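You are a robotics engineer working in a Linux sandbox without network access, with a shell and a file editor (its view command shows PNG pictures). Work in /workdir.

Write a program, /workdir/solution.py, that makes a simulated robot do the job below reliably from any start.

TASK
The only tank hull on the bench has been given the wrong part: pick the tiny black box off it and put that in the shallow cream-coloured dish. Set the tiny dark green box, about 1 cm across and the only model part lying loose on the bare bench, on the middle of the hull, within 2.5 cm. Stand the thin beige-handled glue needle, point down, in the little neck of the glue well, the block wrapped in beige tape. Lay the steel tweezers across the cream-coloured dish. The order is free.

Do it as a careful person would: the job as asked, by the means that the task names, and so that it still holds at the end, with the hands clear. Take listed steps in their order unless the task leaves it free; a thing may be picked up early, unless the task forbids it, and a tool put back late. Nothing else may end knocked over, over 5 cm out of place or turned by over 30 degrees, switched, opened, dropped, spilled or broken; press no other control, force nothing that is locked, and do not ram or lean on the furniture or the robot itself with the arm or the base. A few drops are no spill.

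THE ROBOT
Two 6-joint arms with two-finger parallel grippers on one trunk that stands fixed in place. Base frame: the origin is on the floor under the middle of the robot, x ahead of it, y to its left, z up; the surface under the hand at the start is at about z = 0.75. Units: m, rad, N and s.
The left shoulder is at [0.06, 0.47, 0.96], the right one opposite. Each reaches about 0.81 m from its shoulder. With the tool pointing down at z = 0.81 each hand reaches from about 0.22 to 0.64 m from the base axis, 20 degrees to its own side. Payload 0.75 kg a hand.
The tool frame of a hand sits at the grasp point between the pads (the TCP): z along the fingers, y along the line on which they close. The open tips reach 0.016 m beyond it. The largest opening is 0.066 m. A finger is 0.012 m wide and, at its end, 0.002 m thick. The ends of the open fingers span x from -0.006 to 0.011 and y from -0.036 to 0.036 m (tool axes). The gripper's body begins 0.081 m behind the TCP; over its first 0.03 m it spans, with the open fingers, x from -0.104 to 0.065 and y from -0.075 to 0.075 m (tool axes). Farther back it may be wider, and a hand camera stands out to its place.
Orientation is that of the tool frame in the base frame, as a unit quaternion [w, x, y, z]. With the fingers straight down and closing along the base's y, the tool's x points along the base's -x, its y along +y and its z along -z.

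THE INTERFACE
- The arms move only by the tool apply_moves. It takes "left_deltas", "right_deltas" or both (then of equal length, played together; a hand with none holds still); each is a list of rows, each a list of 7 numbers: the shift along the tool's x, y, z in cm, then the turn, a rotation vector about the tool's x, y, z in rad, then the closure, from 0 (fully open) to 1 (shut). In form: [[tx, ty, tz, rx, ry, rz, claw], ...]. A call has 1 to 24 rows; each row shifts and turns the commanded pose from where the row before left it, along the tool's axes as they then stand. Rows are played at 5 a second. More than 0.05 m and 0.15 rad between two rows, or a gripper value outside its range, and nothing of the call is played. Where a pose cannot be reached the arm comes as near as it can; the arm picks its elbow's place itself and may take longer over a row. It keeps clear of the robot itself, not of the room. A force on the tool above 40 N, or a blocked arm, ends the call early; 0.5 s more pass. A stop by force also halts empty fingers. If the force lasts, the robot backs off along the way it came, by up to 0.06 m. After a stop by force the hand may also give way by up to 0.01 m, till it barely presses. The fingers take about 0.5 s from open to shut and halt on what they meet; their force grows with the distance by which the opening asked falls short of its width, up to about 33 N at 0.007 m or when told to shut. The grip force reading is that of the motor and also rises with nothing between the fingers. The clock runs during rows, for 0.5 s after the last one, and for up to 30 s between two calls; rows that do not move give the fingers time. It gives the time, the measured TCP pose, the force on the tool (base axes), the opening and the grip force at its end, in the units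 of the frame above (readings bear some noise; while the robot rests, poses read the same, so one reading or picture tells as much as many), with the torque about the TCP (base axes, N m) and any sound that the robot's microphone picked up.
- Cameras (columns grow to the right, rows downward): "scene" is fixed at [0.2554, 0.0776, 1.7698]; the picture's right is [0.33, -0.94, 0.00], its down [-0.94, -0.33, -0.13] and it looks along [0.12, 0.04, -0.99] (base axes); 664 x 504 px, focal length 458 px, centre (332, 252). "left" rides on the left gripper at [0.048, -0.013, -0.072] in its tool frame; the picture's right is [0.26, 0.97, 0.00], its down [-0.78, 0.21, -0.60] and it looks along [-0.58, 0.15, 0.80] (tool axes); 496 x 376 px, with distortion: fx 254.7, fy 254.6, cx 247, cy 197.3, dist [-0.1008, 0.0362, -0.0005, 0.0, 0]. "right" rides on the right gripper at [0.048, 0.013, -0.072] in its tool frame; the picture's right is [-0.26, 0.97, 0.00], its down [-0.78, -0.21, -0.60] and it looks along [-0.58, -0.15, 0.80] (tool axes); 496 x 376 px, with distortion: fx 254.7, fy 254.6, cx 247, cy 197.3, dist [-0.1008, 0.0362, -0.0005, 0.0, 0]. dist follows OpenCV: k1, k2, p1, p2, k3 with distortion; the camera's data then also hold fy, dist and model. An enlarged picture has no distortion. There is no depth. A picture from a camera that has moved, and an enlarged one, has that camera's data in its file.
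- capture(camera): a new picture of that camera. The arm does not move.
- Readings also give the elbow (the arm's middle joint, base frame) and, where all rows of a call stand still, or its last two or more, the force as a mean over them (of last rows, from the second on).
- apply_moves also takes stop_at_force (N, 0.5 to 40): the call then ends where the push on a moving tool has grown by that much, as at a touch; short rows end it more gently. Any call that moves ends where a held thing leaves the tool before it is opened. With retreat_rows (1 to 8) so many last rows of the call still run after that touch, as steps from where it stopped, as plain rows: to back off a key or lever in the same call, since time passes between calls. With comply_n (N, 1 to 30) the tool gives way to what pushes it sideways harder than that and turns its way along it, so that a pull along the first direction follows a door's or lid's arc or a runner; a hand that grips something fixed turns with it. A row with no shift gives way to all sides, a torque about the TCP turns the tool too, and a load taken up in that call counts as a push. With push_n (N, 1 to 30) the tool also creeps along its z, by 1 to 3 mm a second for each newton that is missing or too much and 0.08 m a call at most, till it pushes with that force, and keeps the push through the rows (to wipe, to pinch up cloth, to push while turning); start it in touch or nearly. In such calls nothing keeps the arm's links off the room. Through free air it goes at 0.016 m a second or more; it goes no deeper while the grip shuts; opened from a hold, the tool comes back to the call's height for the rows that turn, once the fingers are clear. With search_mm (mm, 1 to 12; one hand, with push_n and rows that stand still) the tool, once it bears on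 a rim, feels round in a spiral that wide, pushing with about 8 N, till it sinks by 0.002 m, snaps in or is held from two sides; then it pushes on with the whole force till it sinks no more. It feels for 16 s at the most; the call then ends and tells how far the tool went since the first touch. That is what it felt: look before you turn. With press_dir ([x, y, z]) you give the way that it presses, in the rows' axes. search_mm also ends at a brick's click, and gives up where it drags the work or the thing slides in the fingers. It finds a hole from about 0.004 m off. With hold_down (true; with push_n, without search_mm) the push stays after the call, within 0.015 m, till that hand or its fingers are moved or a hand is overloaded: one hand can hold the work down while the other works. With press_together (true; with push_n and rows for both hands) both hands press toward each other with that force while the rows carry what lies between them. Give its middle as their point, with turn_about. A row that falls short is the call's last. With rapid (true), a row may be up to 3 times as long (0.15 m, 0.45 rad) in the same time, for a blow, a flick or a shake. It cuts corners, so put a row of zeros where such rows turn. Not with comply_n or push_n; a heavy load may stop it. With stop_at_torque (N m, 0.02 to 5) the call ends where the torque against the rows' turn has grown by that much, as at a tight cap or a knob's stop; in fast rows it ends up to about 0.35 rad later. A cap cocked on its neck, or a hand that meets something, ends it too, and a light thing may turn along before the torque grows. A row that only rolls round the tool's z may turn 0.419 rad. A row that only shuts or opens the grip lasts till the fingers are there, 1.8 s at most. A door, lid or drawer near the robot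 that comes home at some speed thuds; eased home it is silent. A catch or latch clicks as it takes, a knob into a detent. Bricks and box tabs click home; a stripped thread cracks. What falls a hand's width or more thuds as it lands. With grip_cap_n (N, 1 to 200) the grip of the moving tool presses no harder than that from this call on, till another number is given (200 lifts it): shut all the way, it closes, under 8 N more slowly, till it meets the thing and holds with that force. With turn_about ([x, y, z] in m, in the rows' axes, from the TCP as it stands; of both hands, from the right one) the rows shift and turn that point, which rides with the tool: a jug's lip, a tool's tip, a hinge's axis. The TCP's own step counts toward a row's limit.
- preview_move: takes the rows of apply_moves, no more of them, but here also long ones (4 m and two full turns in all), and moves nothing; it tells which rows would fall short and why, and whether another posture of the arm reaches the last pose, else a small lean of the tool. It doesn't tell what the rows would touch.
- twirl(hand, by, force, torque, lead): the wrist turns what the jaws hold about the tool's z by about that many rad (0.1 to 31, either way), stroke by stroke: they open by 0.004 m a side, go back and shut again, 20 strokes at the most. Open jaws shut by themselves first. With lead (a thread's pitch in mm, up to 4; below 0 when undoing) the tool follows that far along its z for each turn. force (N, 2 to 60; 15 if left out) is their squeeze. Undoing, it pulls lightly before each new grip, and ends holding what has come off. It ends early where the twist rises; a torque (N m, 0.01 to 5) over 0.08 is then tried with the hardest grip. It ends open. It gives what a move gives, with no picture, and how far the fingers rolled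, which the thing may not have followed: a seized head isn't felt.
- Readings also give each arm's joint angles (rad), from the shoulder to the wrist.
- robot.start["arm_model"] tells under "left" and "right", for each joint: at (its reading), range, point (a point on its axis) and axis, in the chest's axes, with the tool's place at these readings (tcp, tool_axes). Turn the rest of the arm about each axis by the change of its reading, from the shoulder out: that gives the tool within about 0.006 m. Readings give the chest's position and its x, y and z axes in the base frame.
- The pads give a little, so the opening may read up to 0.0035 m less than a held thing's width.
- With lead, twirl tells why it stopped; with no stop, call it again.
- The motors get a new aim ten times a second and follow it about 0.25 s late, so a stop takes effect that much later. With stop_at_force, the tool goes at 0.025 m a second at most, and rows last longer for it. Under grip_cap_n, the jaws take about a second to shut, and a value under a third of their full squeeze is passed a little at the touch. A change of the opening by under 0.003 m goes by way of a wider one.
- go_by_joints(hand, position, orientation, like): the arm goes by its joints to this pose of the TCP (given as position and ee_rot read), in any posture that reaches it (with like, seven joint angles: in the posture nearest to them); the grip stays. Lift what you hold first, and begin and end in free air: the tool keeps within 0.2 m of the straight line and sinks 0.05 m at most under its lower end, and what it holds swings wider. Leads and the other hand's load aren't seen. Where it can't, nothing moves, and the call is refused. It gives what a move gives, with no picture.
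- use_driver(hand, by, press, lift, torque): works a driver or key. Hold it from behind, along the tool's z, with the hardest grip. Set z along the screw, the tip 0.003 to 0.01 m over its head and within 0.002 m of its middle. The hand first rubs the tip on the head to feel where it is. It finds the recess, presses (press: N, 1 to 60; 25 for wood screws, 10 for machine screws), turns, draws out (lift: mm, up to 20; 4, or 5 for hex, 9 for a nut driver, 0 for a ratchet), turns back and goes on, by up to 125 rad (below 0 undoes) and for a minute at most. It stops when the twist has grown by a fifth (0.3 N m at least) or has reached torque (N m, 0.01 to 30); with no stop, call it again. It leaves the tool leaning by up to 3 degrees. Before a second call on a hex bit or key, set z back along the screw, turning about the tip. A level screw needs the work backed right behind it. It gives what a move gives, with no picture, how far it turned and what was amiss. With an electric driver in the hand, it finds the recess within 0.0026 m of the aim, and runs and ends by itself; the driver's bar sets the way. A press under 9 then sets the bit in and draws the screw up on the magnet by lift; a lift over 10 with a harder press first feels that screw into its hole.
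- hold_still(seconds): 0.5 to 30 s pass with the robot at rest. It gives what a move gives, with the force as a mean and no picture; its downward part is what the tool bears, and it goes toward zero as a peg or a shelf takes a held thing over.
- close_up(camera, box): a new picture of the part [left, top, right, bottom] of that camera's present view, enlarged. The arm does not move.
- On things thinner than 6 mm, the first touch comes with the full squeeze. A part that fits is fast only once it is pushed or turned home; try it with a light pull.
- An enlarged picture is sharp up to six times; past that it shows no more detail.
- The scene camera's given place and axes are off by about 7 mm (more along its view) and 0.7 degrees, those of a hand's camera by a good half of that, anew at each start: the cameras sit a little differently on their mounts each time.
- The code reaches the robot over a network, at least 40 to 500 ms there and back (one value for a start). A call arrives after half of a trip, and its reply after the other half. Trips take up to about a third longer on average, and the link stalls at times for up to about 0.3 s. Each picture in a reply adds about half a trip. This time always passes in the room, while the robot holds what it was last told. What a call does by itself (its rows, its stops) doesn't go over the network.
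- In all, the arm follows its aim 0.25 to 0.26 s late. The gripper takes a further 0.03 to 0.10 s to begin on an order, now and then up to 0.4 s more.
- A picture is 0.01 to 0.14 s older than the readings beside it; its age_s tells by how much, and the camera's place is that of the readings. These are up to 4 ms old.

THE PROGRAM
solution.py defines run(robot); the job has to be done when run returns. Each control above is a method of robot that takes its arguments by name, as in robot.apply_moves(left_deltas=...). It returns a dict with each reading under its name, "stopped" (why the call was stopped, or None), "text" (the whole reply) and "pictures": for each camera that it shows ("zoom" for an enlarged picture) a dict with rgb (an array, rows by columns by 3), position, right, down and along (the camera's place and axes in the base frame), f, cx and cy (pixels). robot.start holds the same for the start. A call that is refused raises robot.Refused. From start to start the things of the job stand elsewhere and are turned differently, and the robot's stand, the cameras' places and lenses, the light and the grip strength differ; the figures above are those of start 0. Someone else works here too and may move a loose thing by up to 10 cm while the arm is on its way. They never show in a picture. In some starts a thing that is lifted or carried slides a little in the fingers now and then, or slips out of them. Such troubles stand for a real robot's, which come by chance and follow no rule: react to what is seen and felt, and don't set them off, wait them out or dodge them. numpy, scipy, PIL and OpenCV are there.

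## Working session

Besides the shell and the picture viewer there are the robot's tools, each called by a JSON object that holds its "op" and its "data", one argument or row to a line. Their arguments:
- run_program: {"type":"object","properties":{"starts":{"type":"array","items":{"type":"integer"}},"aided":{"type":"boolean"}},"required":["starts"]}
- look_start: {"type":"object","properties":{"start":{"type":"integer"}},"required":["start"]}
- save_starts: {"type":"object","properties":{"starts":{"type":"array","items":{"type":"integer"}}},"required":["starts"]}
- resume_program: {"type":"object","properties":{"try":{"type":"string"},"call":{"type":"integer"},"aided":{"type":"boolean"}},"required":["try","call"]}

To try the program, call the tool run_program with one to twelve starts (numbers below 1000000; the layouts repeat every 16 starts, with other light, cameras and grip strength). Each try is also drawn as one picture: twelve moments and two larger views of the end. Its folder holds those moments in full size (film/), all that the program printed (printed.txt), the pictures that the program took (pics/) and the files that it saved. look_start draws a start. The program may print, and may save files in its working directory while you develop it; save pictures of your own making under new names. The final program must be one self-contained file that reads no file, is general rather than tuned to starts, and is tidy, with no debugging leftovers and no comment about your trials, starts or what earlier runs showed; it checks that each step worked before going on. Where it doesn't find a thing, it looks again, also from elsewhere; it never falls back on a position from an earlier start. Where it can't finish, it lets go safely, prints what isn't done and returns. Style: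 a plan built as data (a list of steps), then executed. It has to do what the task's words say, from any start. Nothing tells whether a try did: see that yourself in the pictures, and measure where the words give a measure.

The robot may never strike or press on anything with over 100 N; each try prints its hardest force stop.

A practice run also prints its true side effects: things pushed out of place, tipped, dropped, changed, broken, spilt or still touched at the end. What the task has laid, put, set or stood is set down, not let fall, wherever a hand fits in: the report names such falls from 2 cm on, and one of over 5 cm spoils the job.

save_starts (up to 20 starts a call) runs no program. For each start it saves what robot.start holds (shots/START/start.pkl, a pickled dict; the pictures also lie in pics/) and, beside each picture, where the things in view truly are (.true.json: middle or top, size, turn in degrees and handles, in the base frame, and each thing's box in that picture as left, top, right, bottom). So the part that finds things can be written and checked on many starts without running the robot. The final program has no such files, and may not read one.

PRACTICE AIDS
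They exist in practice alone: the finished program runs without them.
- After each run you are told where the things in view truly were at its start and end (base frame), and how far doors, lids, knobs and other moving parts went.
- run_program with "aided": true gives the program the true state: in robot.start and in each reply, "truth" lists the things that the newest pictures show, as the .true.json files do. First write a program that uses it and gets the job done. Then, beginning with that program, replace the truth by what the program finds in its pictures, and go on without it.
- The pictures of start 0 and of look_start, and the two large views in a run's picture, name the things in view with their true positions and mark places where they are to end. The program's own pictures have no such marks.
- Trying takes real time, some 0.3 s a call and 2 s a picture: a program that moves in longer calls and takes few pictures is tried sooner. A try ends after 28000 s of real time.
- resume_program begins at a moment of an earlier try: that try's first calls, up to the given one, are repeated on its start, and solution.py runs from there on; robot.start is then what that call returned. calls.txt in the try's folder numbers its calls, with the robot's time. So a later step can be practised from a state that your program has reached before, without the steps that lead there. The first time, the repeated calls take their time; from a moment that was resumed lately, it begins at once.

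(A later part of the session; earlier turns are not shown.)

```bash
cd /workdir; cat src/50_job.py src/55_locate.py src/60_steps.py
```

```text
# ---------------------------------------------------------------- what is known of the bench

ASIDE = {"left": (np.array([0.2, 0.72, 0.98]), tool_axes(1.06)), "right": (np.array([0.3, -0.5, 1.0]), tool_axes(0.0))}
ASIDE_LOADED = np.array([0.27, 0.52, BENCH + 0.035])
# Views that register a hand's camera: the spot looked at, then facing, pitch and roll in degrees.
TOURS = {
    "left": [((0.46, 0.27), 0, 0, 0), ((0.36, 0.20), -20, -15, 15), ((0.32, 0.13), -90, -30, 0), ((0.32, 0.13), -60, -10, -15),
             ((0.43, 0.17), -90, 0, 0), ((0.38, 0.15), -150, -10, 0), ((0.38, 0.15), 45, -10, 10), ((0.38, 0.15), 90, -20, 0),
             ((0.32, 0.13), 0, -30, 0), ((0.36, 0.10), -30, 25, 0), ((0.35, 0.12), -75, 25, 0), ((0.42, 0.22), -100, 0, 25),
             ((0.40, 0.20), -45, 0, -25)],
    "right": [((0.34, 0.10), 55, 25, 0), ((0.34, 0.10), 70, 0, 15), ((0.36, 0.12), 85, 20, 0), ((0.34, 0.10), 110, 0, -15),
              ((0.32, 0.10), 110, 25, 0)],
}
SEARCH_SPOTS = [at_height(spot, BENCH) for spot in itertools.product((0.32, 0.46, 0.6), (0.05, 0.19, 0.33))]


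def viewpoint(arm, point, R, distance, slant):
    """Where the fingertips go so that the camera sees a point this far off, `slant` from the fingers' direction."""
    sight = unit([-slant, -0.1 * np.sign(arm.mount[0][1]), 1.0])
    return point - R @ (distance * sight + arm.mount[0] - TIP)


class Job:
    """The working arm, the arm that lends its camera, and where things were last seen."""

    def __init__(self, robot):
        self.robot = robot
        self.arm, self.helper = Arm(robot, "left"), Arm(robot, "right")
        self.scene_error = np.zeros(6)
        self.map = self.first_sheet = None
        self.lids = []
        self.seen = {}
        self.fresh = set()
        self.handled = set()
        self.misses = collections.Counter()
        self.grips = []
        self.held = None

    def placed(self, name):
        return name in self.seen and self.seen[name].placed

    def was_clear(self, point):
        """Whether nothing dark lay near this point when the job began."""
        near = self.first_sheet.seen & self.first_sheet.near(point, 0.008)
        return near.any() and self.first_sheet.light[near].min() > -0.7

    def blocks(self, *without):
        if self.map is None:
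            return [TALL_THINGS]
        blocks = [block(lid.at, radius, top) for lid in self.lids for radius, top in ((0.03, 0.868), (0.018, 0.888))]
        for name, thing in self.seen.items():
            if name not in without:
                blocks += SHAPES[name](thing)
        return blocks

    def load(self):
        return self.held.points if self.held else NO_LOAD

    def go(self, p, R, *without, margin=0.012):
        travel(self.arm, p, R, self.blocks(*without), self.load(), margin)
        self.check_hold()

    def room(self, p, R, gap, *without):
        """How clear of other things the fingers would be at this pose, or the hand's body with a margin."""
        return min(clearance(p + BODY_POINTS @ R.T, self.blocks() + [LOW_THINGS]) - 0.004,
                   clearance(p + np.r_[finger_points(gap), self.load()] @ R.T, self.blocks(*without)))

    def check_hold(self):
        if self.held and (self.arm.opening < 0.0015 or self.arm.squeeze < 1.0):
            name, self.held = self.held.name, None
            raise Trouble(f"the fingers do not hold the {name}")

    def rise(self):
        """Lift the hand straight up until it and its load are clear of everything."""
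        p, R = self.arm.true_pose()
        points = p + outline(self.arm, self.load()) @ R.T
        height = next((h for h in np.arange(0, 0.07, 0.005) if clearance(points + h * UP, self.blocks() + [LOW_THINGS]) > 0.006), 0.07)
        path = self.arm.line(p + height * UP, R, 0.008, partly=True)
        if height and path:
            self.arm.follow(path)

    def park(self, arm):
        p, R = ASIDE[arm.side]
        if np.linalg.norm(arm.true_pose()[0] - p) > 0.05:
            travel(arm, p, R, self.blocks(), margin=0.03)

    def step_aside(self):
        """Take both hands out of the scene camera's view; a load stays low over the bench."""
        self.rise()
        self.park(self.helper)
        if self.held:
            self.go(ASIDE_LOADED, tool_axes(0.0, self.held.pitch))
        else:
            self.park(self.arm)

    def scene(self):
        self.step_aside()
        whole = Camera(self.robot.capture(camera="scene")["pictures"]["scene"])
        return [camera.shifted(self.scene_error) for camera in [whole] + scene_tiles(self.robot, whole, WORK_LOW, WORK_HIGH)]

    def tour(self, arm):
        views = []
        for spot, *angles in TOURS[arm.side]:
            R = tool_axes(*np.radians(angles))
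            places = [viewpoint(arm, at_height(spot, BENCH), R, distance, 0.26 if angles[1] < 20 else 0.1)
                      for distance in np.arange(0.2, 0.5, 0.005)]
            place = min(places, key=lambda p: abs(p[2] - TALL_THINGS.top - 0.035))
            if arm.posture(place, R) is not None:
                travel(arm, place, R, [TALL_THINGS])
                views.append(arm.look())
        return views

    def register(self):
        """Make the scene camera and both arms agree on where things are."""
        self.scene_error = np.zeros(6)
        scene = self.scene()
        self.scene_error, agreeing = calibrate(self.arm, scene, self.tour(self.arm), np.r_[ARM_SPREADS, SCENE_SPREADS])
        DEBUG and print('cal', agreeing, np.degrees(self.arm.errors[:6]).round(1))
        if agreeing < 200:
            raise Trouble("the hand's pictures do not agree with the map")
        self.park(self.arm)
        scene = [camera.shifted(self.scene_error) for camera in scene]
        _, agreeing = calibrate(self.helper, scene, self.tour(self.helper), np.r_[ARM_SPREADS, 1e-3 * SCENE_SPREADS])
        DEBUG and print('cal', agreeing, np.degrees(self.helper.errors[:6]).round(1))

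    def update(self, name, pictures, around=None, radius=None):
        thing = FINDERS[name](self, pictures, around, radius)
        DEBUG and print('  see', name, thing and (thing.at.round(4).tolist(), round(np.degrees(thing.angle)), round(float(thing.score), 2), getattr(thing, 'placed', '')))
        if thing:
            self.seen[name] = thing
            self.fresh.add(name)
        return thing

    def survey(self):
        self.map = self.scene()
        self.first_sheet = self.first_sheet or sheet_of(self.map, BENCH, 0.001)
        lids = find_lids(self.map)
        self.lids = lids if len(lids) >= len(self.lids) else self.lids + lids
        self.fresh = set()
        for name in FINDERS:
            if not (self.held and self.held.name == name):
                self.update(name, self.map)

    def view(self, point, R, distance, slant, radius, skip=0):
        """Bring the camera to bear on a point, with the hand turned as near to R as there is room for, or `skip` ways on."""
        options = sorted(itertools.product((0, 0.02, 0.05, 0.09), (0, 0.2, -0.2, 0.4, -0.4), (0, 0.2, -0.2, 0.4, -0.4)),
                         key=lambda option: 8 * option[0] + abs(option[1]) + abs(option[2]))
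        poses = []
        for farther, pitch, roll in options:
            leaning = R @ turn([roll, pitch, 0])
            p = viewpoint(self.arm, point, leaning, distance + farther, slant)
            points = p + np.r_[finger_points(self.arm.gap), self.load()] @ leaning.T
            clear = points[:, 2].min() > LOW_THINGS.top + 0.005 and self.room(p, leaning, self.arm.gap) > 0.01
            if clear and len(poses) <= skip and self.arm.posture(p, leaning) is not None:
                poses.append((p, leaning))
        if not poses:
            raise Trouble(f"there is no room to look at {np.round(point, 3)}")
        self.go(*poses[-1])
        return self.arm.examine(point, radius)

    def find(self, name):
        """Where the scene camera has not shown a thing, look for it with the hand's camera."""
        if name in self.fresh:
            return
        if not self.held:
            self.arm.grip(FULL_GAP)
        for spot in [self.seen[known].at for known in (name, "dish", "hull") if known in self.seen] + SEARCH_SPOTS:
            try:
                pictures = self.view(spot, tool_axes(bearing(spot - self.arm.chain.points[0]), 0.1), 0.19, 0.3, 0.07)
            except Trouble:
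                continue
            if self.update(name, pictures, spot, 0.11):
                return
        raise Trouble(f"no picture shows the {name}")


def locate_box(colour):
    def locate(job, pictures, around, radius):
        hull, dish = job.seen.get("hull"), job.seen.get("dish")

        def on_hull(box):
            return hull and on_deck(box, hull)

        def in_dish(box):
            return dish and apart(box.at, dish.at) < DISH_RADIUS

        def loose(box):
            return not in_dish(box) and (box.score > 0.9 or job.was_clear(box.at))

        places = [(BENCH, loose)]
        if colour == "black" or "green box" in job.handled:
            places.insert(0, (DECK, on_hull))
        # Only a close look tells the black box from the other parts in the dish.
        if colour == "black" and around is not None:
            places.append((DISH_FLOOR, in_dish))
        for level, belongs in places:
            area = (hull.at, 0.055) if hull and level == DECK and around is None else (around, radius)
            for box in filter(belongs, find_boxes(pictures, colour, level, *area)):
                box.placed = belongs is in_dish if colour == "black" else belongs is on_hull and apart(box.at, hull.at) < 0.018
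                return box
        return None

    return locate


def locate_tweezers(job, pictures, around, radius):
    dish = job.seen.get("dish")
    tweezers = dish and find_tweezers(pictures, dish.at, 0.12, RIM, 0.58, DISH_RADIUS)
    if tweezers:
        along, across, _ = abs(turn(-tweezers.angle * UP) @ (tweezers.at - dish.at))
        tweezers.level = RIM
        tweezers.placed = across < 0.025 and along + np.sqrt(DISH_RADIUS ** 2 - across ** 2) < TWEEZERS_HALF - 0.005
        return tweezers
    tweezers = find_tweezers(pictures, around, radius, BENCH, 0.9 if around is None else 0.8)
    if tweezers:
        tweezers.level, tweezers.placed = BENCH, False
    return tweezers


def locate_needle(job, pictures, around, radius):
    needle = find_needle(pictures, around, radius)
    if needle:
        needle.standing = needle.placed = False
    return needle


def locate_dish(job, pictures, around, radius):
    """The dish, and the spot in it that is farthest from the parts that lie there."""
    dish = find_dish(pictures, around, radius)
    if dish:
        sheet = sheet_of(pictures, DISH_FLOOR, 0.001, dish.at, 0.05)
        free = sheet.seen & sheet.near(dish.at, 0.039) & (sheet.darker(0.05) < 0.55)
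        space = cv2.distanceTransform(free.astype(np.uint8), cv2.DIST_L2, 5)
        dish.spot = sheet.grid.world(cv2.minMaxLoc(space)[3], DISH_FLOOR)
    return dish


def locate_well(job, pictures, around, radius):
    neck = find_neck(pictures, around, radius)
    if neck:
        neck.angle = well_direction(pictures, neck)
    return neck


FINDERS = {
    "hull": lambda job, *where: find_hull(*where),
    "dish": locate_dish,
    "well": locate_well,
    "black box": locate_box("black"),
    "green box": locate_box("green"),
    "tweezers": locate_tweezers,
    "needle": locate_needle,
}
SHAPES = {
    "hull": lambda hull: [block(hull.at, 0.004, BENCH + 0.018, hull.angle, (0.047, 0.0175))],
    "dish": lambda dish: [block(dish.at, DISH_RADIUS, RIM)],
    "well": lambda neck: [block(neck.at, 0.026, WELL_TOP, neck.angle, (0.032, 0.0)), block(neck.at, 0.008, NECK_TOP)],
    "black box": lambda box: [],
    "green box": lambda box: [],
    "tweezers": lambda t: [block(t.at, 0.007, t.level + 0.009, t.angle, (TWEEZERS_HALF - 0.005, 0.0))],
    "needle": lambda needle: [block(needle.at, 0.022, NECK_TOP + 0.035)] * needle.standing,
}


# ---------------------------------------------------------------- picking up and setting down

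SQUEEZE = 12.0
HOVER = 0.025
PRESS = 0.0015


Way = collections.namedtuple("Way", "cost facing pitch roll gap ahead")


def ways(facings, pitches, rolls, gaps, liked=0.0, shifts=(0.0,)):
    """Ways to hold the hand, from (cost, facing) pairs and from pitches and rolls in degrees.

    A narrower opening than the first, or a shift along the thing, is for tight places and costs more.
    """
    return [Way(cost + abs(pitch - liked) + 1.5 * abs(roll) + 0.6 * (gap < gaps[0]) + 0.5 * bool(ahead), facing, pitch, roll, gap, ahead)
            for (cost, facing), pitch, roll, gap, ahead in itertools.product(facings, np.radians(pitches), np.radians(rolls), gaps, shifts)]


def choose_pose(job, point, options, *without, offset=np.zeros(3)):
    """The cheapest and roomiest of these ways to bring `offset` of the tool to a point; a grip that failed costs more."""
    chosen = Thing(cost=np.inf)
    for way in sorted(options):
        if way.cost >= chosen.cost:
            break
        R = tool_axes(way.facing, way.pitch, way.roll)
        p = point + way.ahead * heading(way.facing) - R @ offset
        room = job.room(p, R, way.gap, *without)
        failures = sum(apart(p, grip.at) < 0.002 and abs(R - grip.R).max() < 0.1 for grip in job.grips)
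        cost = way.cost + 80 * max(0.0, 0.013 - room) + 300 * max(0.0, 0.003 - room) + 0.3 * failures
        if room < -0.002 or cost >= chosen.cost:
            continue
        q = job.arm.posture(p, R)
        if q is not None and job.arm.posture(p + HOVER * UP, R) is not None:
            cost += 2 * max(0.0, 1.05 - q[2]) + 0.05 * abs(q[5])
            if cost < chosen.cost:
                chosen = Thing(at=p, R=R, way=way, cost=cost)
                DEBUG and setattr(chosen, 'room', room)
    if chosen.cost == np.inf:
        raise Trouble(f"there is no room for the hand at {np.round(point, 3)}")
    DEBUG and print('  axes', np.degrees(chosen.way[1:4]).round(), [round(v * 1e3) for v in (*chosen.way[4:], chosen.room)], round(chosen.cost, 2))
    return chosen


def any_facing(step):
    return [(0.0, facing) for facing in np.radians(np.arange(-165, 120, step))]


def fingers_drop(arm, R):
    """How far the lower fingertip hangs below the middle of the two."""
    return -(finger_points(arm.opening) @ R.T)[:, 2].min()


def bear_on(arm, point, R, firmly):
    """Lower the fingertips until they bear lightly on the surface at this point; `firmly` doubts a stop that comes early."""
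    aim = point + fingers_drop(arm, R) * UP
    arm.move(aim, R, stride=0.003, touching=True)
    DEBUG and (log := [round(float(arm.height() - aim[2]) * 1e3, 1)])
    stalls = 0
    for _ in range(9):
        height = arm.height()
        arm.push(-PRESS * UP)
        DEBUG and log.append(round(float(arm.height() - aim[2]) * 1e3, 1))
        stalls = stalls + 1 if arm.height() > height - PRESS / 3 else 0
        if stalls > firmly * np.clip((arm.height() - aim[2] + 0.0005) // 0.0008, 0, 3):
< truncated lines 330-338 >
        bear_on(arm, point, R, firmly)
        if apart(arm.true_pose()[0], point) < 0.0035:
            break


def skim(arm, level, R):
    """Lower the fingertips to just over this level, so that they can close without rubbing; whether they got there."""
    stalls = 0
    DEBUG and (log := [])
    for _ in range(16):
        height = arm.height()
        left = height - fingers_drop(arm, R) - level
        DEBUG and log.append(round(float(left) * 1e3, 1))
        if left < 0.0006 or stalls > 4:
            break
        arm.push(-np.clip(0.6 * left, 0.0006, PRESS) * UP)
        stalls = stalls + 1 if arm.height() > height - 0.0002 else 0
    DEBUG and print('  skim', log, arm.reply['left_force'])
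    return left < 0.0018


def lean_on(arm):
    """Press lightly on the surface, so that the fingertips cannot ride over what they grip."""
    for _ in range(3):
        height = arm.height()
        arm.push(-0.0012 * UP)
        DEBUG and print('  lean', round((arm.height() - height) * 1e3, 1), arm.reply['left_force'][2])
        if arm.height() > height - 0.0005:
            break


def lift(job, height):
    p, R = job.arm.true_pose()
    job.arm.move(p + height * UP, R, stride=0.008)
    job.check_hold()


def grasp(job, name, pose, gaps, points):
    """Feel for the surface and close just above it, by way of these openings; `points` outline the thing."""
    arm = job.arm
    arm.grip(pose.way.gap)
    job.go(pose.at + HOVER * UP, pose.R, name, margin=0.006)
    job.grips.append(pose)
    touch_down(arm, pose.at, pose.R, firmly=True)
    drop = fingers_drop(arm, pose.R)
    level = arm.height() - drop
    arm.move(at_height(pose.at, level + drop + 0.015), pose.R, stride=0.005)
    arm.move(at_height(pose.at, level + drop + 0.007), pose.R, within=0.0012, stride=0.005)
    arm.move(at_height(pose.at, level + drop + 0.001), pose.R, stride=0.003, touching=True)
    for gap in [gap for gap in gaps if gap < pose.way.gap]:
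        if not skim(arm, level, pose.R):
            arm.grip(arm.opening + 0.008)
            raise Trouble(f"the fingers do not get down beside the {name}")
        if gap == gaps[-1]:
            lean_on(arm)
        DEBUG and (before := arm.true_pose()[0])
        arm.grip(gap, grip_cap_n=SQUEEZE)
        DEBUG and print('  gap', arm.opening, arm.squeeze, ((before - pose.at) * 1e3).round(1), ((arm.true_pose()[0] - before) * 1e3).round(1))
    job.held = Thing(name=name, pitch=pose.way.pitch, points=(points - pose.way.ahead * heading(pose.way.facing)) @ pose.R)
    job.handled.add(name)
    del job.seen[name]
    lift(job, HOVER)
    job.grips.pop()
    DEBUG and print('  gap', arm.opening, arm.squeeze)


def set_down(job, pose, wider):
    job.go(pose.at + HOVER * UP, pose.R, margin=0.006)
    touch_down(job.arm, pose.at, pose.R, firmly=False)
    job.check_hold()
    job.held = None
    job.arm.grip(job.arm.opening + wider)
    lift(job, HOVER)
    job.arm.grip(FULL_GAP)


def set_aside(job, facings):
    """Lay what is held on the nearest part of the bench that is bare enough for it."""
    sheet = sheet_of(job.map, BENCH, 0.004)
    bare = sheet.seen & (sheet.smooth(sheet.light, 0.004) > -0.3) & (abs(sheet.yellow) < 0.15)
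    space = cv2.distanceTransform(bare.astype(np.uint8), cv2.DIST_L2, 5) * sheet.grid.step
    needed = 0.025 + np.linalg.norm(job.load(), axis=1).max(initial=0.02)
    here = job.arm.true_pose()[0]
    for spot in sorted(sheet.grid.points()[::4, ::4][space[::4, ::4] > needed], key=lambda spot: apart(spot, here)):
        try:
            pose = choose_pose(job, spot, ways(facings, [np.degrees(job.held.pitch)], [0], [0.03]))
        except Trouble:
            continue
        return set_down(job, pose, 0.02)
    raise Trouble(f"there is no bare place for the {job.held.name}")


def steady(job, name, aim, radius):
    """Look at a thing from near by, and again from its new place if it has moved; `aim` tells how to view it."""
    for _ in range(4):
        before = job.seen[name]
        thing = job.update(name, job.view(*aim(before), skip=2 * job.misses[name]), before.at, radius)
        if thing is None:
            job.misses[name] += 1
            # The larger things are unmistakable from above, so there the latest survey may do.
            if job.misses[name] > 2 and "box" not in name:
                return before
            raise Trouble(f"a close look does not show the {name}")
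        if apart(thing.at, before.at) < 0.02:
            job.misses[name] = 0
            return thing
    raise Trouble(f"each look shows the {name} elsewhere")


# ---------------------------------------------------------------- the boxes

def pick_box(job, name):
    gaps = 0.017, 0.0105, 0.007, 0.0018
    leans, shifts = (0, 10, -10, 20, -20), (0.0, 0.003, -0.003)

    def pose_for(box):
        along = [(0.0, box.angle), (0.0, box.angle + np.pi)]
        across = [(0.8, facing + np.pi / 2) for _, facing in along]
        askew = [(1.0, facing + skew) for _, facing in along for skew in (-0.4, 0.4)]
        options = ways(along, leans, leans, gaps[:2], shifts=shifts) + ways(across + askew, leans, leans, gaps[:1], shifts=shifts)
        return choose_pose(job, box.at, options, *["hull"] * int(box.at[2] == DECK))

    job.arm.grip(FULL_GAP)
    box = steady(job, name, lambda box: (box.at, pose_for(box).R, 0.125, 0.35, 0.02), 0.04)
    grasp(job, name, pose_for(box), gaps, np.zeros((1, 3)))


def put_box(job, name, holder, spot, facings):
    def pose_for(thing):
        pitches = np.degrees(job.held.pitch) + np.array([0, 8, -8, 16, -16])
        return choose_pose(job, spot(thing), ways(facings(thing), pitches, (0, 8, -8), [0.012], job.held.pitch), holder)

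    from_above = job.seen[holder]
    thing = steady(job, holder, lambda thing: (thing.at, pose_for(thing).R, 0.135, 0.25, 0.05), 0.17)
    if holder == "dish" and apart(thing.at, from_above.at) < 0.004:
        thing = from_above
    set_down(job, pose_for(thing), 0.007)
    box = job.update(name, job.arm.examine(spot(thing), 0.02), spot(thing), 0.03)
    if not (box and box.placed):
        raise Trouble(f"the {name} is not seen on the {holder}")


def put_in_dish(job, name):
    put_box(job, name, "dish", lambda dish: dish.spot, lambda dish: any_facing(30))


def put_on_hull(job, name):
    put_box(job, name, "hull", lambda hull: hull.at, lambda hull: [(0.0, hull.angle + side * np.pi / 2) for side in (-1, 1)])


# ---------------------------------------------------------------- the tweezers

def tweezers_points(angle):
    return np.linspace(-TWEEZERS_HALF, TWEEZERS_HALF, 9)[:, None] * heading(angle)


def pick_tweezers(job, name):
    """The hand rather comes askew, so that the jaws turn the tweezers, than leaning far to one side.

    Leaning, it gets only the blades' upper edges and must not squeeze them hard.
    """
    gaps = 0.024, 0.015, 0.008

    def pose_for(tweezers, skews):
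        point = at_height(tweezers.at, tweezers.level)
        pitches, shifts, ends = np.arange(-40, 41, 5), (0.0, 0.02, -0.02), (tweezers.angle, tweezers.angle + np.pi)
        options = ways([(0.0, end) for end in ends], pitches, (0, 5, -5, 10, -10), gaps[:2], shifts=shifts)
        options += ways([(3.0, end) for end in ends], pitches, np.r_[-40:-14:5, 15:41:5], gaps[:2], shifts=shifts)
        for skew in np.radians(skews):
            swept = np.concatenate([point + tweezers_points(tweezers.angle + part * skew) for part in (0.5, 1.0)])
            if tweezers.level == BENCH and clearance(swept, job.blocks(name)) > 0.008:
                gap = min(FULL_GAP, gaps[0] + 0.03 * np.tan(abs(skew)))
                options += ways([(abs(skew), end + skew) for end in ends], pitches, (0, 5, -5, 10, -10), [gap])
        return choose_pose(job, point, options, name, *["dish"] * int(tweezers.level == RIM))

    job.arm.grip(FULL_GAP)
    from_above = job.seen[name]
    tweezers = steady(job, name, lambda tweezers: (tweezers.at, pose_for(tweezers, []).R, 0.19, 0.45, 0.075), 0.19)
    # Their ends show better from above than from near by.
    slide = (from_above.at - tweezers.at) @ heading(tweezers.angle) * heading(tweezers.angle)
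    if apart(tweezers.at + slide, from_above.at) < 0.005 and np.linalg.norm(slide) < 0.025:
        tweezers.at = tweezers.at + slide
    pose = pose_for(tweezers, [15, -15, 30, -30, 45, -45, 60, -60])
    grasp(job, name, pose, (0.036, *gaps, 0.0006 if abs(pose.way.roll) < 0.2 else 0.0022), tweezers_points(pose.way.facing))


def lay_tweezers(job, name):
    def pose_for(dish):
        options = ways(any_facing(15), [np.degrees(job.held.pitch)], (0, 8, -8, 16, -16), [0.024])
        return choose_pose(job, dish.at, options, "dish", offset=job.held.points.mean(0))

    dish = steady(job, "dish", lambda dish: (dish.at, pose_for(dish).R, 0.135, 0.25, 0.05), 0.17)
    set_down(job, pose_for(dish), 0.02)


# ---------------------------------------------------------------- the needle

SIDE_VIEWS = np.radians([50, 115, 65, 100])
WELL_DEPTH = 0.035


def needle_points(shoulder, along):
    """Points from the end of the needle's handle to its tip; the shoulder is where the wire begins."""
    return shoulder + np.linspace(-2 * HANDLE_HALF, WIRE, 12)[:, None] * along


def pick_needle(job, name):
    """Grip the handle so that the wire runs forward from the fingers and can be swung to point down."""
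    gaps, liked, forward = (0.015, 0.0095, 0.006, 0.0008), np.radians(-20), 0.002
    rolls, shifts = np.arange(-24, 25, 8), (0.0, 0.006, -0.006)

    def pose_for(needle):
        ready = ways([(0.0, needle.angle + np.pi)], np.arange(-30, -5, 4), rolls, gaps[:2], liked, shifts)
        anyhow = ways([(3.0, needle.angle), (3.0, needle.angle + np.pi)], np.arange(-30, 31, 10), rolls, gaps[:2], shifts=shifts)
        return choose_pose(job, at_height(needle.at, BENCH) + forward * heading(needle.angle), ready + anyhow)

    job.arm.grip(FULL_GAP)
    needle = steady(job, name, lambda n: (n.at + 0.02 * heading(n.angle), pose_for(n).R, 0.16, 0.3, 0.045), 0.14)
    along = heading(needle.angle)
    grasp(job, name, pose_for(needle), gaps, needle_points((HANDLE_HALF - forward) * along, along))


def sight_needle(job, shoulder, wire):
    """The needle's shoulder and direction over the well, from two side views by the other hand's camera."""
    helper, neck, sightings = job.helper, job.seen["well"].at, []
    facing_now = bearing(helper.true_pose()[1][:, 2])
    for facing in [*sorted(SIDE_VIEWS[:2], key=lambda f: abs(f - facing_now)), *SIDE_VIEWS[2:]]:
        R = tool_axes(facing, np.radians(32))
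        p = viewpoint(helper, neck + 0.025 * UP, R, 0.25, 0.3)
        if any(abs(facing - other.facing) < 0.5 for other in sightings) or helper.posture(p, R) is None:
            continue
        if np.linalg.norm(helper.true_pose()[0] - p) > 0.015:
            travel(helper, p, R, [TALL_THINGS])
        pictures = helper.examine((neck + shoulder) / 2, 0.022 + 0.4 * np.linalg.norm(shoulder - neck))
        seen = find_neck(pictures, neck, 0.03)
        if seen is None:
            DEBUG and print('  no neck')
            continue
        swing = turn(np.cross(unit(seen.at - pictures[0].p), unit(neck - pictures[0].p)))
        sighting = find_upright_needle([camera.placed(camera.p, swing @ camera.R) for camera in pictures], shoulder, 0.025, wire)
        DEBUG and print('  side', round(np.degrees(facing)), ((seen.at - neck) * 1e3).round(1), round(seen.score, 2), sighting and round(sighting.score, 2))
        if sighting:
            sighting.facing = facing
            sightings.append(sighting)
        if len(sightings) == 2:
            across = [np.eye(3) - np.outer(s.rays[0], s.rays[0]) for s in sightings]
            at = np.linalg.solve(sum(across), sum(a @ s.eye for a, s in zip(across, sightings)))
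            direction = unit(np.cross(*(np.cross(*s.rays) for s in sightings)))
            DEBUG and print('  needle', ((at - shoulder) * 1e3).round(1), direction.round(3), round(np.linalg.norm(across[0] @ (at - sightings[0].eye)) * 1e3, 1))
            if np.linalg.norm(across[0] @ (at - sightings[0].eye)) < 0.002:
                return at, -np.sign(direction[2]) * direction
            sightings.pop(0)
    raise Trouble("the needle is not seen over the well")


def check_needle(job, wire):
    """See how the needle now sits in the fingers; returns how far its ends have moved there."""
    before = job.held.points
    p, R = job.arm.true_pose()
    shoulder, direction = sight_needle(job, p + R @ (before[-1] - WIRE * unit(before[-1] - before[0])), wire)
    job.held.points = needle_points((shoulder - p) @ R, direction @ R)
    return np.linalg.norm(job.held.points - before, axis=1).max()


def upright_axes(job, neck):
    """The tool's axes that hang the needle straight down, and how deep it can go in with them."""
    along = job.held.points[-1] - job.held.points[0]
    upright, choices = np.arctan2(along[0], along[2]), []
    options = [Way(abs(facing + 0.8) / 4 + 8 * lean, facing, upright - lean, 0.0, 0.03, 0.0)
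               for facing in np.radians(np.arange(-105, 16, 15)) for lean in (0.0, 0.08)]
    for slide in (0.004, 0.009, 0.014):
        with contextlib.suppress(Trouble):
            pose = choose_pose(job, neck - (WELL_DEPTH - slide) * UP, options, "well", offset=job.held.points[-1])
            choices.append((pose.cost + 60 * slide, WELL_DEPTH - slide, pose.R))
    if not choices or along[0] < 0:
        pointing = np.pi / 2 - np.pi * (along[0] > 0)
        set_aside(job, [(abs(turned), pointing + turned) for turned in (0.0, 0.4, -0.4, 0.8, -0.8)])
        raise Trouble("the needle needs a new grip")
    return min(choices, key=lambda choice: choice[0])[1:]


def stand_needle(job, name):
    arm, neck = job.arm, job.seen["well"].at

    def tip_at(height):
        return neck + height * UP - R @ job.held.points[-1]

    for _ in range(6):
        depth, R = upright_axes(job, neck)
        job.go(tip_at(0.016), R, margin=0.01)
        if check_needle(job, WIRE - 0.005) > 0.008:
            continue
        arm.move(tip_at(0.005), R, within=0.0012, stride=0.006)
        arm.move(tip_at(-0.01), R, stride=0.003)
        job.check_hold()
        check_needle(job, WIRE - 0.014)
        tip = arm.true_pose()[0] + arm.true_pose()[1] @ job.held.points[-1]
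        DEBUG and print('  tip', ((tip - neck) * 1e3).round(1))
        if apart(tip, neck) < 0.0052 and tip[2] < NECK_TOP - 0.004:
            break
        lift(job, 0.025)
    else:
        raise Trouble("the needle does not go into the neck")
    arm.move(tip_at(-depth), R, stride=0.004, touching=True)
    job.held = None
    needle = job.seen[name] = Thing(at=neck, standing=True, placed=False)
    arm.grip(0.012)
    arm.grip(0.035)
    arm.move(arm.true_pose()[0] - 0.04 * R[:, 2], R)
    shoulder, _ = sight_needle(job, neck + (WIRE - WELL_DEPTH) * UP, 0.006)
    needle.placed = apart(shoulder, neck) < 0.011 and 0 < shoulder[2] - NECK_TOP < 0.025
```

```bash
cd /workdir; cat src/70_run.py; sed -n 125,180p runs/032_start56/calls.txt | cut -c1-200; ls runs/032_start56 runs/032_start56/film runs/032_start56/pics | head -120
```

```text
# ---------------------------------------------------------------- the plan

Step = collections.namedtuple("Step", "thing holder pick put wording")
PLAN = [
    Step("black box", "dish", pick_box, put_in_dish, "put the black box in the dish"),
    Step("green box", "hull", pick_box, put_on_hull, "set the green box on the middle of the hull"),
    Step("tweezers", "dish", pick_tweezers, lay_tweezers, "lay the tweezers across the dish"),
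    Step("needle", "well", pick_needle, stand_needle, "stand the needle in the glue well"),
]
TRIES = 6


def attempt(job, action, *arguments):
    """Whether the action went through; if not, the reason is printed and the hold is checked."""
    try:
        action(*arguments)
        return True
    except (Trouble, job.robot.Refused) as trouble:
        print(f"Trouble: {trouble}")
    with contextlib.suppress(Trouble, job.robot.Refused):
        job.arm.grip(job.arm.gap)
        job.check_hold()
    return False


def do_step(job, step):
    if not job.held:
        job.find(step.thing)
        if job.placed(step.thing):
            return
    job.find(step.holder)
    if not job.held:
        step.pick(job, step.thing)
    step.put(job, step.thing)


def let_go(job):
    for _ in range(3):
        if job.held:
            attempt(job, job.rise)
            attempt(job, set_aside, job, any_facing(30))


def work(job):
    """Look over the bench and take up the first step that is not done, until none is left to try."""
    tries = collections.Counter()
    while any(attempt(job, job.survey) for _ in range(3)):
        waiting = [step for step in PLAN if not job.placed(step.thing) and tries[step] < TRIES]
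        step = next((step for step in waiting if not job.held or job.held.name == step.thing), None)
        if step is None:
            break
        tries[step] += 1
        DEBUG and print('==', step.thing, tries[step], job.arm.reply['t'])
        attempt(job, do_step, job, step)
        if tries[step] == TRIES:
            let_go(job)
    let_go(job)


def run(robot):
    job = Job(robot)
    if any(attempt(job, job.register) for _ in range(3)):
        work(job)
    attempt(job, job.step_aside)
    for step in PLAN:
        print("Done:" if job.placed(step.thing) else "Not done:", step.wording)
125 229.9 s apply_moves
126 231.4 s apply_moves
127 232.4 s apply_moves
128 234.7 s apply_moves
129 236.7 s apply_moves
130 238.3 s apply_moves
131 238.4 s capture
132 238.6 s close_up
133 244.2 s apply_moves
134 245.5 s apply_moves
135 245.6 s capture
136 245.8 s close_up
137 246.0 s close_up
138 246.2 s close_up
139 246.4 s close_up
140 246.6 s close_up
141 246.8 s close_up
142 260.0 s apply_moves
143 268.6 s apply_moves
144 271.0 s apply_moves
145 271.1 s capture
146 271.4 s close_up
147 276.8 s apply_moves
148 279.9 s apply_moves
149 281.5 s apply_moves
150 283.2 s apply_moves
151 284.2 s apply_moves
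152 285.2 s apply_moves
153 286.3 s apply_moves
154 287.3 s apply_moves
155 289.3 s apply_moves
156 290.8 s apply_moves
157 292.4 s apply_moves
158 294.7 s apply_moves
159 295.7 s apply_moves
160 297.3 s apply_moves
161 298.4 s apply_moves
162 299.4 s apply_moves
163 300.4 s apply_moves
164 301.5 s apply_moves
165 302.5 s apply_moves
166 303.5 s apply_moves
167 305.1 s apply_moves
168 306.2 s apply_moves
169 307.2 s apply_moves
170 308.2 s apply_moves
171 309.3 s apply_moves
172 310.4 s apply_moves
173 311.8 s apply_moves
174 312.8 s apply_moves
175 314.2 s apply_moves
176 316.3 s apply_moves
177 317.5 s apply_moves
178 318.4 s apply_moves
179 323.8 s apply_moves
180 326.5 s apply_moves
runs/032_start56:
calls.txt
film
film.png
full.txt
pics
printed.txt
solution.py
state_132.pkl
state_177.pkl
state_223.pkl
state_267.pkl
state_311.pkl
state_355.pkl
state_399.pkl
state_455.pkl
state_46.pkl
state_89.pkl

runs/032_start56/film:
00_0s.png
01_35s.png
02_74s.png
03_120s.png
04_170s.png
05_212s.png
06_292s.png
07_347s.png
08_468s.png
09_594s.png
10_653s.png
11_725s.png

runs/032_start56/pics:
000_left.json
000_left.png
000_right.json
000_right.png
000_scene.json
000_scene.png
004_scene.json
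004_scene.png
005_zoom.json
005_zoom.png
006_zoom.json
006_zoom.png
007_zoom.json
007_zoom.png
008_zoom.json
008_zoom.png
009_zoom.json
009_zoom.png
010_zoom.json
010_zoom.png
013_left.json
013_left.png
015_left.json
015_left.png
018_left.json
018_left.png
020_left.json
020_left.png
023_left.json
023_left.png
025_left.json
025_left.png
029_left.json
029_left.png
032_left.json
032_left.png
034_left.json
034_left.png
037_left.json
037_left.png
039_left.json
039_left.png
042_left.json
042_left.png
044_left.json
044_left.png
050_right.json
050_right.png
052_right.json
052_right.png
055_right.json
055_right.png
057_right.json
057_right.png
060_scene.json
060_scene.png
061_zoom.json
061_zoom.png
062_zoom.json
062_zoom.png
063_zoom.json
063_zoom.png
064_zoom.json
064_zoom.png
065_zoom.json
065_zoom.png
066_zoom.json
066_zoom.png
072_left.json
072_left.png
073_zoom.json
073_zoom.png
097_left.json
097_left.png
098_zoom.json
098_zoom.png
107_left.json
107_left.png
108_zoom.json
108_zoom.png
112_scene.json
112_scene.png
113_zoom.json
113_zoom.png
114_zoom.json
114_zoom.png
```

```bash
cd /workdir; cat dev/res.sh; cat dev/dbg.py; cat dev/build.sh; cat > solution.py <<'E'
def run(robot):
    s=robot.start
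    print({k:s[k] for k in ('left_position','left_finger_gap','left_grasp_force','left_force')})
    robot.capture(camera='left')
    robot.close_up(camera='left',box=[120,150,400,376])
    robot.capture(camera='scene')
E
```

```text
#!/bin/bash
# dev/res.sh RUN CALL : build a solution that goes on from a saved state
cd /workdir; echo "STATE = '$(base64 -w0 runs/$1/state_$2.pkl)'" > /tmp/state.py; dev/build.sh dev/dbg.py /tmp/state.py
DEBUG = 1
STATE = None
_run = run
def run(robot):
    import builtins, sys, time, traceback, pickle, base64
    out = open('full.txt', 'w'); real = builtins.print; t0 = time.time()
    def pr(*a, **k):
        real(*a, file=out, flush=True)
        if str(a[0]).startswith(('Trouble', 'Not done')): real(*a)
    globals()['print'] = pr
    class Proxy:
        n = 0; wall = collections.Counter()
        def __getattr__(self, k):
            f = getattr(robot, k)
            if k in ('start', 'Refused'): return f
            def call(**kw):
                t = time.time(); Proxy.n += 1
                try: return f(**kw)
                finally: Proxy.wall[k] += round(time.time() - t, 1)
            return call
    proxy = Proxy(); survey = Job.survey
    def saving(job):
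        arms = [{k: (v if k != 'reply' else {'t': 0}) for k, v in a.__dict__.items() if k not in ('robot', 'chain')} for a in (job.arm, job.helper)]
        rest = {k: v for k, v in job.__dict__.items() if k not in ('robot', 'arm', 'helper', 'map', 'first_sheet', 'grips')}
        pickle.dump((arms, rest), open(f'state_{Proxy.n}.pkl', 'wb')); pr('-- call', Proxy.n)
        survey(job)
    Job.survey = saving
    try:
        if STATE:
            arms, rest = pickle.loads(base64.b64decode(STATE))
            job = Job.__new__(Job); job.handled = {'green box'}; job.grips = []; job.misses = collections.Counter(); job.__dict__.update(rest); job.robot = proxy; job.map = []; job.first_sheet = None
            job.arm, job.helper = Arm.__new__(Arm), Arm.__new__(Arm)
            for a, d in zip((job.arm, job.helper), arms):
                a.__dict__.update(d); a.robot = proxy; a.chain = Chain(robot.start, a.side)
            work(job); attempt(job, job.step_aside); pr('Trouble? no; placed', [job.placed(s.thing) for s in PLAN])
        else: _run(proxy)
    except Exception: pr('Trouble CRASH', traceback.format_exc()[-700:])
    pr('real s', round(time.time() - t0), 'cpu', round(time.process_time()), {k: round(v) for k, v in Proxy.wall.items()}, Proxy.n)
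#!/bin/bash
cd /workdir; cat src/[0-9]*.py "$@" > solution.py; python3 -m py_compile solution.py
```

{"op": "resume_program", "data": {
  "try": "032_start56",
  "call": 176
}}

```text
start 56: the program ran to its end; ended at 317 s after 3 calls; force stops 0; side effects: tweezers is still touched; picture: runs/033_start56/film.png
truly, at the start (base frame, m): glue needle middle [0.32, 0.136, 0.752], turned 0.0 degrees; taped glue well middle [0.327, 0.0, 0.769], turned -90.0 degrees; stowage box middle [0.43, 0.17, 0.765], turned -90.0 degrees; dish flaps top [0.634, 0.259, 0.751], turned 117.0 degrees; glue-stained reject hull middle [0.43, 0.17, 0.759], turned 0.0 degrees; steel tweezers middle [0.646, 0.118, 0.754], turned -125.0 degrees; taped flap dish middle [0.634, 0.259, 0.756], turned 117.0 degrees; lid middle [0.474, -0.002, 0.868], turned 70.0 degrees; lid middle [0.5, 0.05, 0.878], turned -134.0 degrees; glue bottle middle [0.474, -0.002, 0.811], turned 70.0 degrees; glue remover bottle middle [0.5, 0.05, 0.816], turned -134.0 degrees; hatch cover middle [0.383, -0.066, 0.752], turned -90.0 degrees; hatch cover middle [0.395, -0.06, 0.752], turned -50.0 degrees; black dipping cap middle [0.274, 0.023, 0.754], turned -90.0 degrees; hatch cover middle [0.404, -0.069, 0.755], turned -20.0 degrees; hatch cover middle [0.387, -0.082, 0.755], turned 110.0 degrees
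truly, at the end (base frame, m): glue needle middle [0.32, 0.136, 0.752], turned 0.0 degrees; taped glue well middle [0.327, 0.0, 0.769], turned -90.0 degrees; dish flaps top [0.635, 0.261, 0.751], turned 117.0 degrees; glue-stained reject hull middle [0.428, 0.17, 0.759], turned 0.0 degrees; steel tweezers middle [0.655, 0.115, 0.774], turned -179.0 degrees; taped flap dish middle [0.635, 0.261, 0.756], turned 117.0 degrees; tweezer arm middle [0.654, 0.108, 0.776], turned to -0.0 degrees (shut 0.0, open 6.0); mud flap middle [0.643, 0.239, 0.752], turned -111.0 degrees; mud flap middle [0.644, 0.24, 0.754], turned 37.0 degrees; glue remover bottle middle [0.5, 0.05, 0.816], turned -134.0 degrees; lid middle [0.5, 0.05, 0.878], turned -134.0 degrees; glue bottle middle [0.474, -0.002, 0.811], turned 70.0 degrees; bag of spare wheels middle [0.558, -0.082, 0.754]; lid middle [0.474, -0.002, 0.868], turned 70.0 degrees; domed cream lid middle [0.484, -0.091, 0.779], turned -90.0 degrees; hair tie middle [0.483, -0.094, 0.752]
truly, parts that move: dial turns from 0 (shut) to 355 (open) degrees: 0 at the start, 0 to 0 on the way, 0 at the end; tweezer arm turns from 0 (shut) to 6 (open) degrees: -0 at the start, -0 to -0 on the way, -0 at the end
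{'left_position': [0.643, 0.1223, 0.7863], 'left_finger_gap': 0.0007, 'left_grasp_force': 24.1, 'left_force': [17.0, -12.2, -9.6]}
```

```bash
cd /workdir; ls runs/033_start56/pics | tail -12; cd runs/033_start56/pics; python3 /workdir/dev/mont.py /workdir/v/t.png 2 700 $(ls *.png | tail -3 | head -2); cat /workdir/dev/mont.py
```

```text
208_left.json
208_left.png
209_zoom.json
209_zoom.png
210_scene.json
210_scene.png
import sys,cv2,numpy as np
out=sys.argv[1];cols=int(sys.argv[2]);W=int(sys.argv[3]);fs=sys.argv[4:]
ims=[]
for f in fs:
    i=cv2.imread(f);H=int(W*0.76);s=min(W/i.shape[1],H/i.shape[0])
    i=cv2.resize(i,None,fx=s,fy=s,interpolation=cv2.INTER_AREA if s<1 else cv2.INTER_CUBIC)
    c=np.zeros((H,W,3),np.uint8);c[:i.shape[0],:i.shape[1]]=i[:H,:W]
    t=f.split('/');t=(t[1]+' ' if len(t)>2 else '')+t[-1]
    cv2.putText(c,t,(3,12),0,0.4,(0,0,0),3);cv2.putText(c,t,(3,12),0,0.4,(0,255,255),1);ims.append(c)
while len(ims)%cols:ims.append(ims[0]*0)
cv2.imwrite(out,np.vstack([np.hstack(ims[i:i+cols]) for i in range(0,len(ims),cols)]))
```

View /workdir/v/t.png

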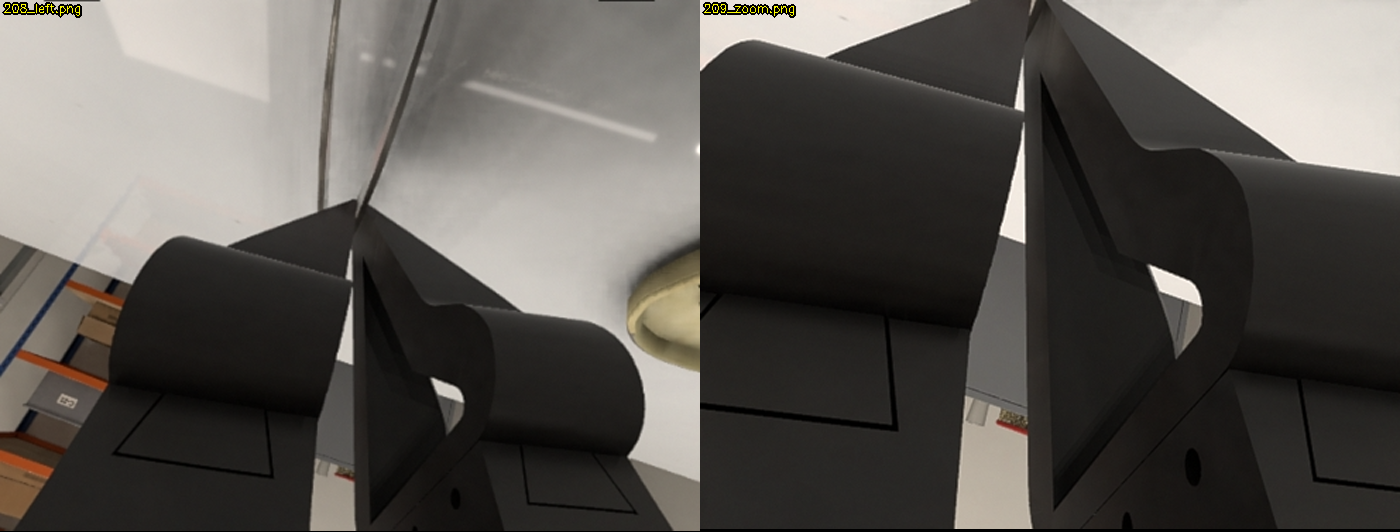

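```bash
cd /workdir; dev/build.sh dev/dbg.py; cat dev/plan.py; grep -B12 "do not hold" runs/032_start61/full.txt; grep -A18 "== tweezers" runs/032_start72/full.txt runs/031_start40/full.txt -h | cut -c1-120
```

```text
from lib import *
import solution as S
S.DEBUG=0
def test(s):
    D=data(s);job=Job(Thing(start=D.st,Refused=KeyError));job.arm.errors=D.L.errors;out=[]
    f=f'/tmp/seen{s}.pkl'
    job.map=D.tiles
    if os.path.exists(f):job.lids,job.seen=pickle.load(open(f,'rb'))
    else:
        job.lids=find_lids(D.tiles)
        for n in FINDERS:job.update(n,D.tiles)
        pickle.dump((job.lids,job.seen),open(f,'wb'))
    def follow(self,path,**o):
        q0=self.q;self.q=np.array(path[-1]);self.top=max(getattr(self,'top',0),max(self.true_pose(q)[0][2] for q in path));return q0,self.q,np.zeros(6)
    def grip(self,gap,**o):self.gap=gap;self.opening=max(gap,.004);self.squeeze=10
    Arm.follow=follow;Arm.push=lambda *a:None;Arm.grip=grip;Arm.examine=lambda *a:None
    old=S.choose_pose
    def ca(*a,**k):
        r=old(*a,**k);ca.last=r;return r
    S.choose_pose=ca
    def upd(n,P,around=None,radius=None):
        if n not in job.seen:job.seen[n]=Thing(at=around,placed=True)
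        return job.seen[n]
    job.update=upd
    def sn(job,sh,wire):
        for f in SIDE_VIEWS:
            R=tool_axes(f,np.radians(32));p=viewpoint(job.helper,job.seen['well'].at+.025*UP,R,.25,.3)
            if job.helper.posture(p,R) is None:out.append('NOSIDE%d'%np.degrees(f))
        if not job.held:return sh,-UP
        return sh,job.arm.true_pose()[1]@unit(job.held.points[-1]-job.held.points[0])
    S.sight_needle=sn;S.skim=lambda *a:True
    for step in PLAN:
        try:
            job.step_aside()
            for fn in(step.pick,step.put):
                job.arm.top=0;fn(job,step.thing);r=ca.last
                out.append('%d/%d/%d(%.1f)'%(*np.round(np.degrees(r.way[1:4])),r.cost))
            out.append('top%d |'%((job.arm.top-BENCH)*1e3))
        except Trouble as e:out.append('TROUBLE '+str(e));job.held=None
    S.choose_pose=old
    return f'{s} '+' '.join(out)
if __name__=='__main__':
    from multiprocessing import Pool
    with Pool(2) as p:
        for r in p.imap(test,[int(a) for a in sys.argv[1:]] or range(16)):print(r,flush=True)
== needle 1 348.4
  axes [269. -22.   0.] [15, 0, 18] 0.06
  see needle ([0.3138, 0.1121, 0.752], 90, 0.98, False)
  axes [270. -22.   0.] [15, 0, 18] 0.06
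  touch [1.7, 1.7, 1.7, 1.7] 1.7 [-0.4  0.1] [-1.0, 3.2, 13.8]
  skim [0.2] [-7.7, 13.3, 6.0]
  gap 0.0094 0.1 [-0.2 -1.1  3.8] [ 1.2 -1.  -0.3]
  skim [-0.0] [-7.9, 14.7, 5.2]
  gap 0.0051 0.0 [ 1.  -2.1  3.5] [-0.1 -0.2 -0. ]
  skim [-0.0] [-4.0, 9.0, 5.2]
  lean 0.2 5.6
  gap 0.0 11.6 [ 0.8 -2.4  3.7] [-0.2 -0.1  0. ]
Trouble: the fingers do not hold the needle
== tweezers 1 270.4
  axes [415.   0. -30.] [24, 0, 20] 4.46
  see tweezers ([0.6489, 0.1157, 0.753], 236, 0.98, False)
  axes [356.  30. -10.] [66, 0, 17] 2.42
  touch [-0.5, -0.3] -0.3 [-1.1  1.2] [3.9, -3.8, 10.4]
  skim [2.8, 1.6, 2.3, 0.7, 0.7, 0.7, 0.8, 0.8, 0.8] [-4.9, 3.6, 7.5]
  gap 0.036 0.0 [ 3.1 -0.4  8.9] [ 0.3  1.  -2.6]
  skim [0.7, 0.7, 0.7, 0.7, 0.7, 0.7] [-24.2, 15.4, 8.0]
  gap 0.0242 0.2 [3.9 0.3 6.2] [ 0.3  0.  -0.9]
  skim [0.8, 0.8, 0.8, 0.8, 0.8, 0.7] [-0.7, -1.0, 7.0]
  gap 0.015 0.2 [4.6 0.  5.3] [-0.1 -1.3 -0.9]
  skim [0.6, 0.6, 0.5] [-2.6, 2.7, 8.4]
  gap 0.0079 0.1 [ 4.5 -1.3  4.3] [ 0.6  0.4 -0.7]
  skim [0.4] [-5.1, 3.5, 8.3]
  lean 0.0 8.5
  gap 0.0033 10.6 [ 5.1 -0.9  3.6] [ 0.2  0.1 -0.3]
  gap 0.0033 9.6
  axes [-15.  30.   0.] [24, 0, 33] 0.53
  see dish ([0.6315, 0.2562, 0.763], 0, 0.86, '')
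--
== tweezers 1 254.1
  axes [356.  30. -10.] [66, 0, 17] 2.44
  see tweezers ([0.6581, 0.126, 0.753], 234, 0.83, False)
  axes [354.  30. -10.] [66, 0, 17] 2.44
  touch [1.1, 1.1, 1.3, 1.3] 1.3 [ 0.9 -1.7] [-23.1, 13.9, 6.8]
  skim [1.7, 0.1] [-20.3, 10.4, 5.1]
  gap 0.0353 0.1 [ 1.2 -0.3 10. ] [ 1.1 -0.1  0. ]
  skim [2.8, 2.6, 2.7, 2.6, 2.6, 2.5] [-6.1, 2.9, 7.1]
Trouble: the fingers do not get down beside the tweezers
-- call 182
  see hull ([0.4284, 0.1716, 0.763], 1, 1.0, '')
  see dish ([0.6356, 0.2628, 0.763], 0, 0.95, '')
  see well ([0.3296, 0.0071, 0.789], 95, 0.89, '')
  see black box None
  see green box ([0.4303, 0.1695, 0.763], -90, 0.14, True)
  see tweezers ([0.655, 0.1178, 0.753], 235, 0.99, False)
  see needle ([0.323, 0.116, 0.752], 90, 0.97, False)
== tweezers 2 338.4
  axes [175. -30.  10.] [66, 0, 12] 2.57
  see tweezers ([0.6539, 0.1171, 0.753], 234, 0.99, False)
  axes [354.  35.  -5.] [66, 0, 10] 2.55
  touch [1.0, 0.9, 1.0] 1.0 [ 1.6 -0.3] [-18.5, 14.3, 6.1]
  skim [3.0, 0.3] [-19.0, 13.1, 6.8]
  gap 0.036 0.1 [0.5 0.  7.1] [ 1.4 -0.  -0.4]
  skim [1.1, 1.0, 1.0, 0.8, 0.6, 0.5] [-17.4, 11.0, 4.9]
  gap 0.024 0.4 [2.  0.1 6.1] [-0.2  0.2 -0.6]
  skim [0.4] [0.6, -1.4, 2.8]
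  gap 0.0151 0.0 [1.8 0.3 5.5] [ 0.  -0.2 -0.1]
  skim [0.7, 0.7, 0.6, 0.3] [-15.2, 10.6, 5.5]
  gap 0.0077 1.0 [2.  0.1 5. ] [ 0.3 -0.  -0.1]
  skim [0.5] [-11.6, 7.1, 6.4]
  gap 0.0036 11.4 [2.3 0.1 4.9] [ 0.1 -0.1 -0.3]
  gap 0.0036 11.4
  axes [-15.  35.   0.] [24, 0, 24] 0.62
  see dish ([0.6342, 0.2626, 0.763], 0, 0.88, '')
  axes [-15.  35.   0.] [24, 0, 24] 0.62
```

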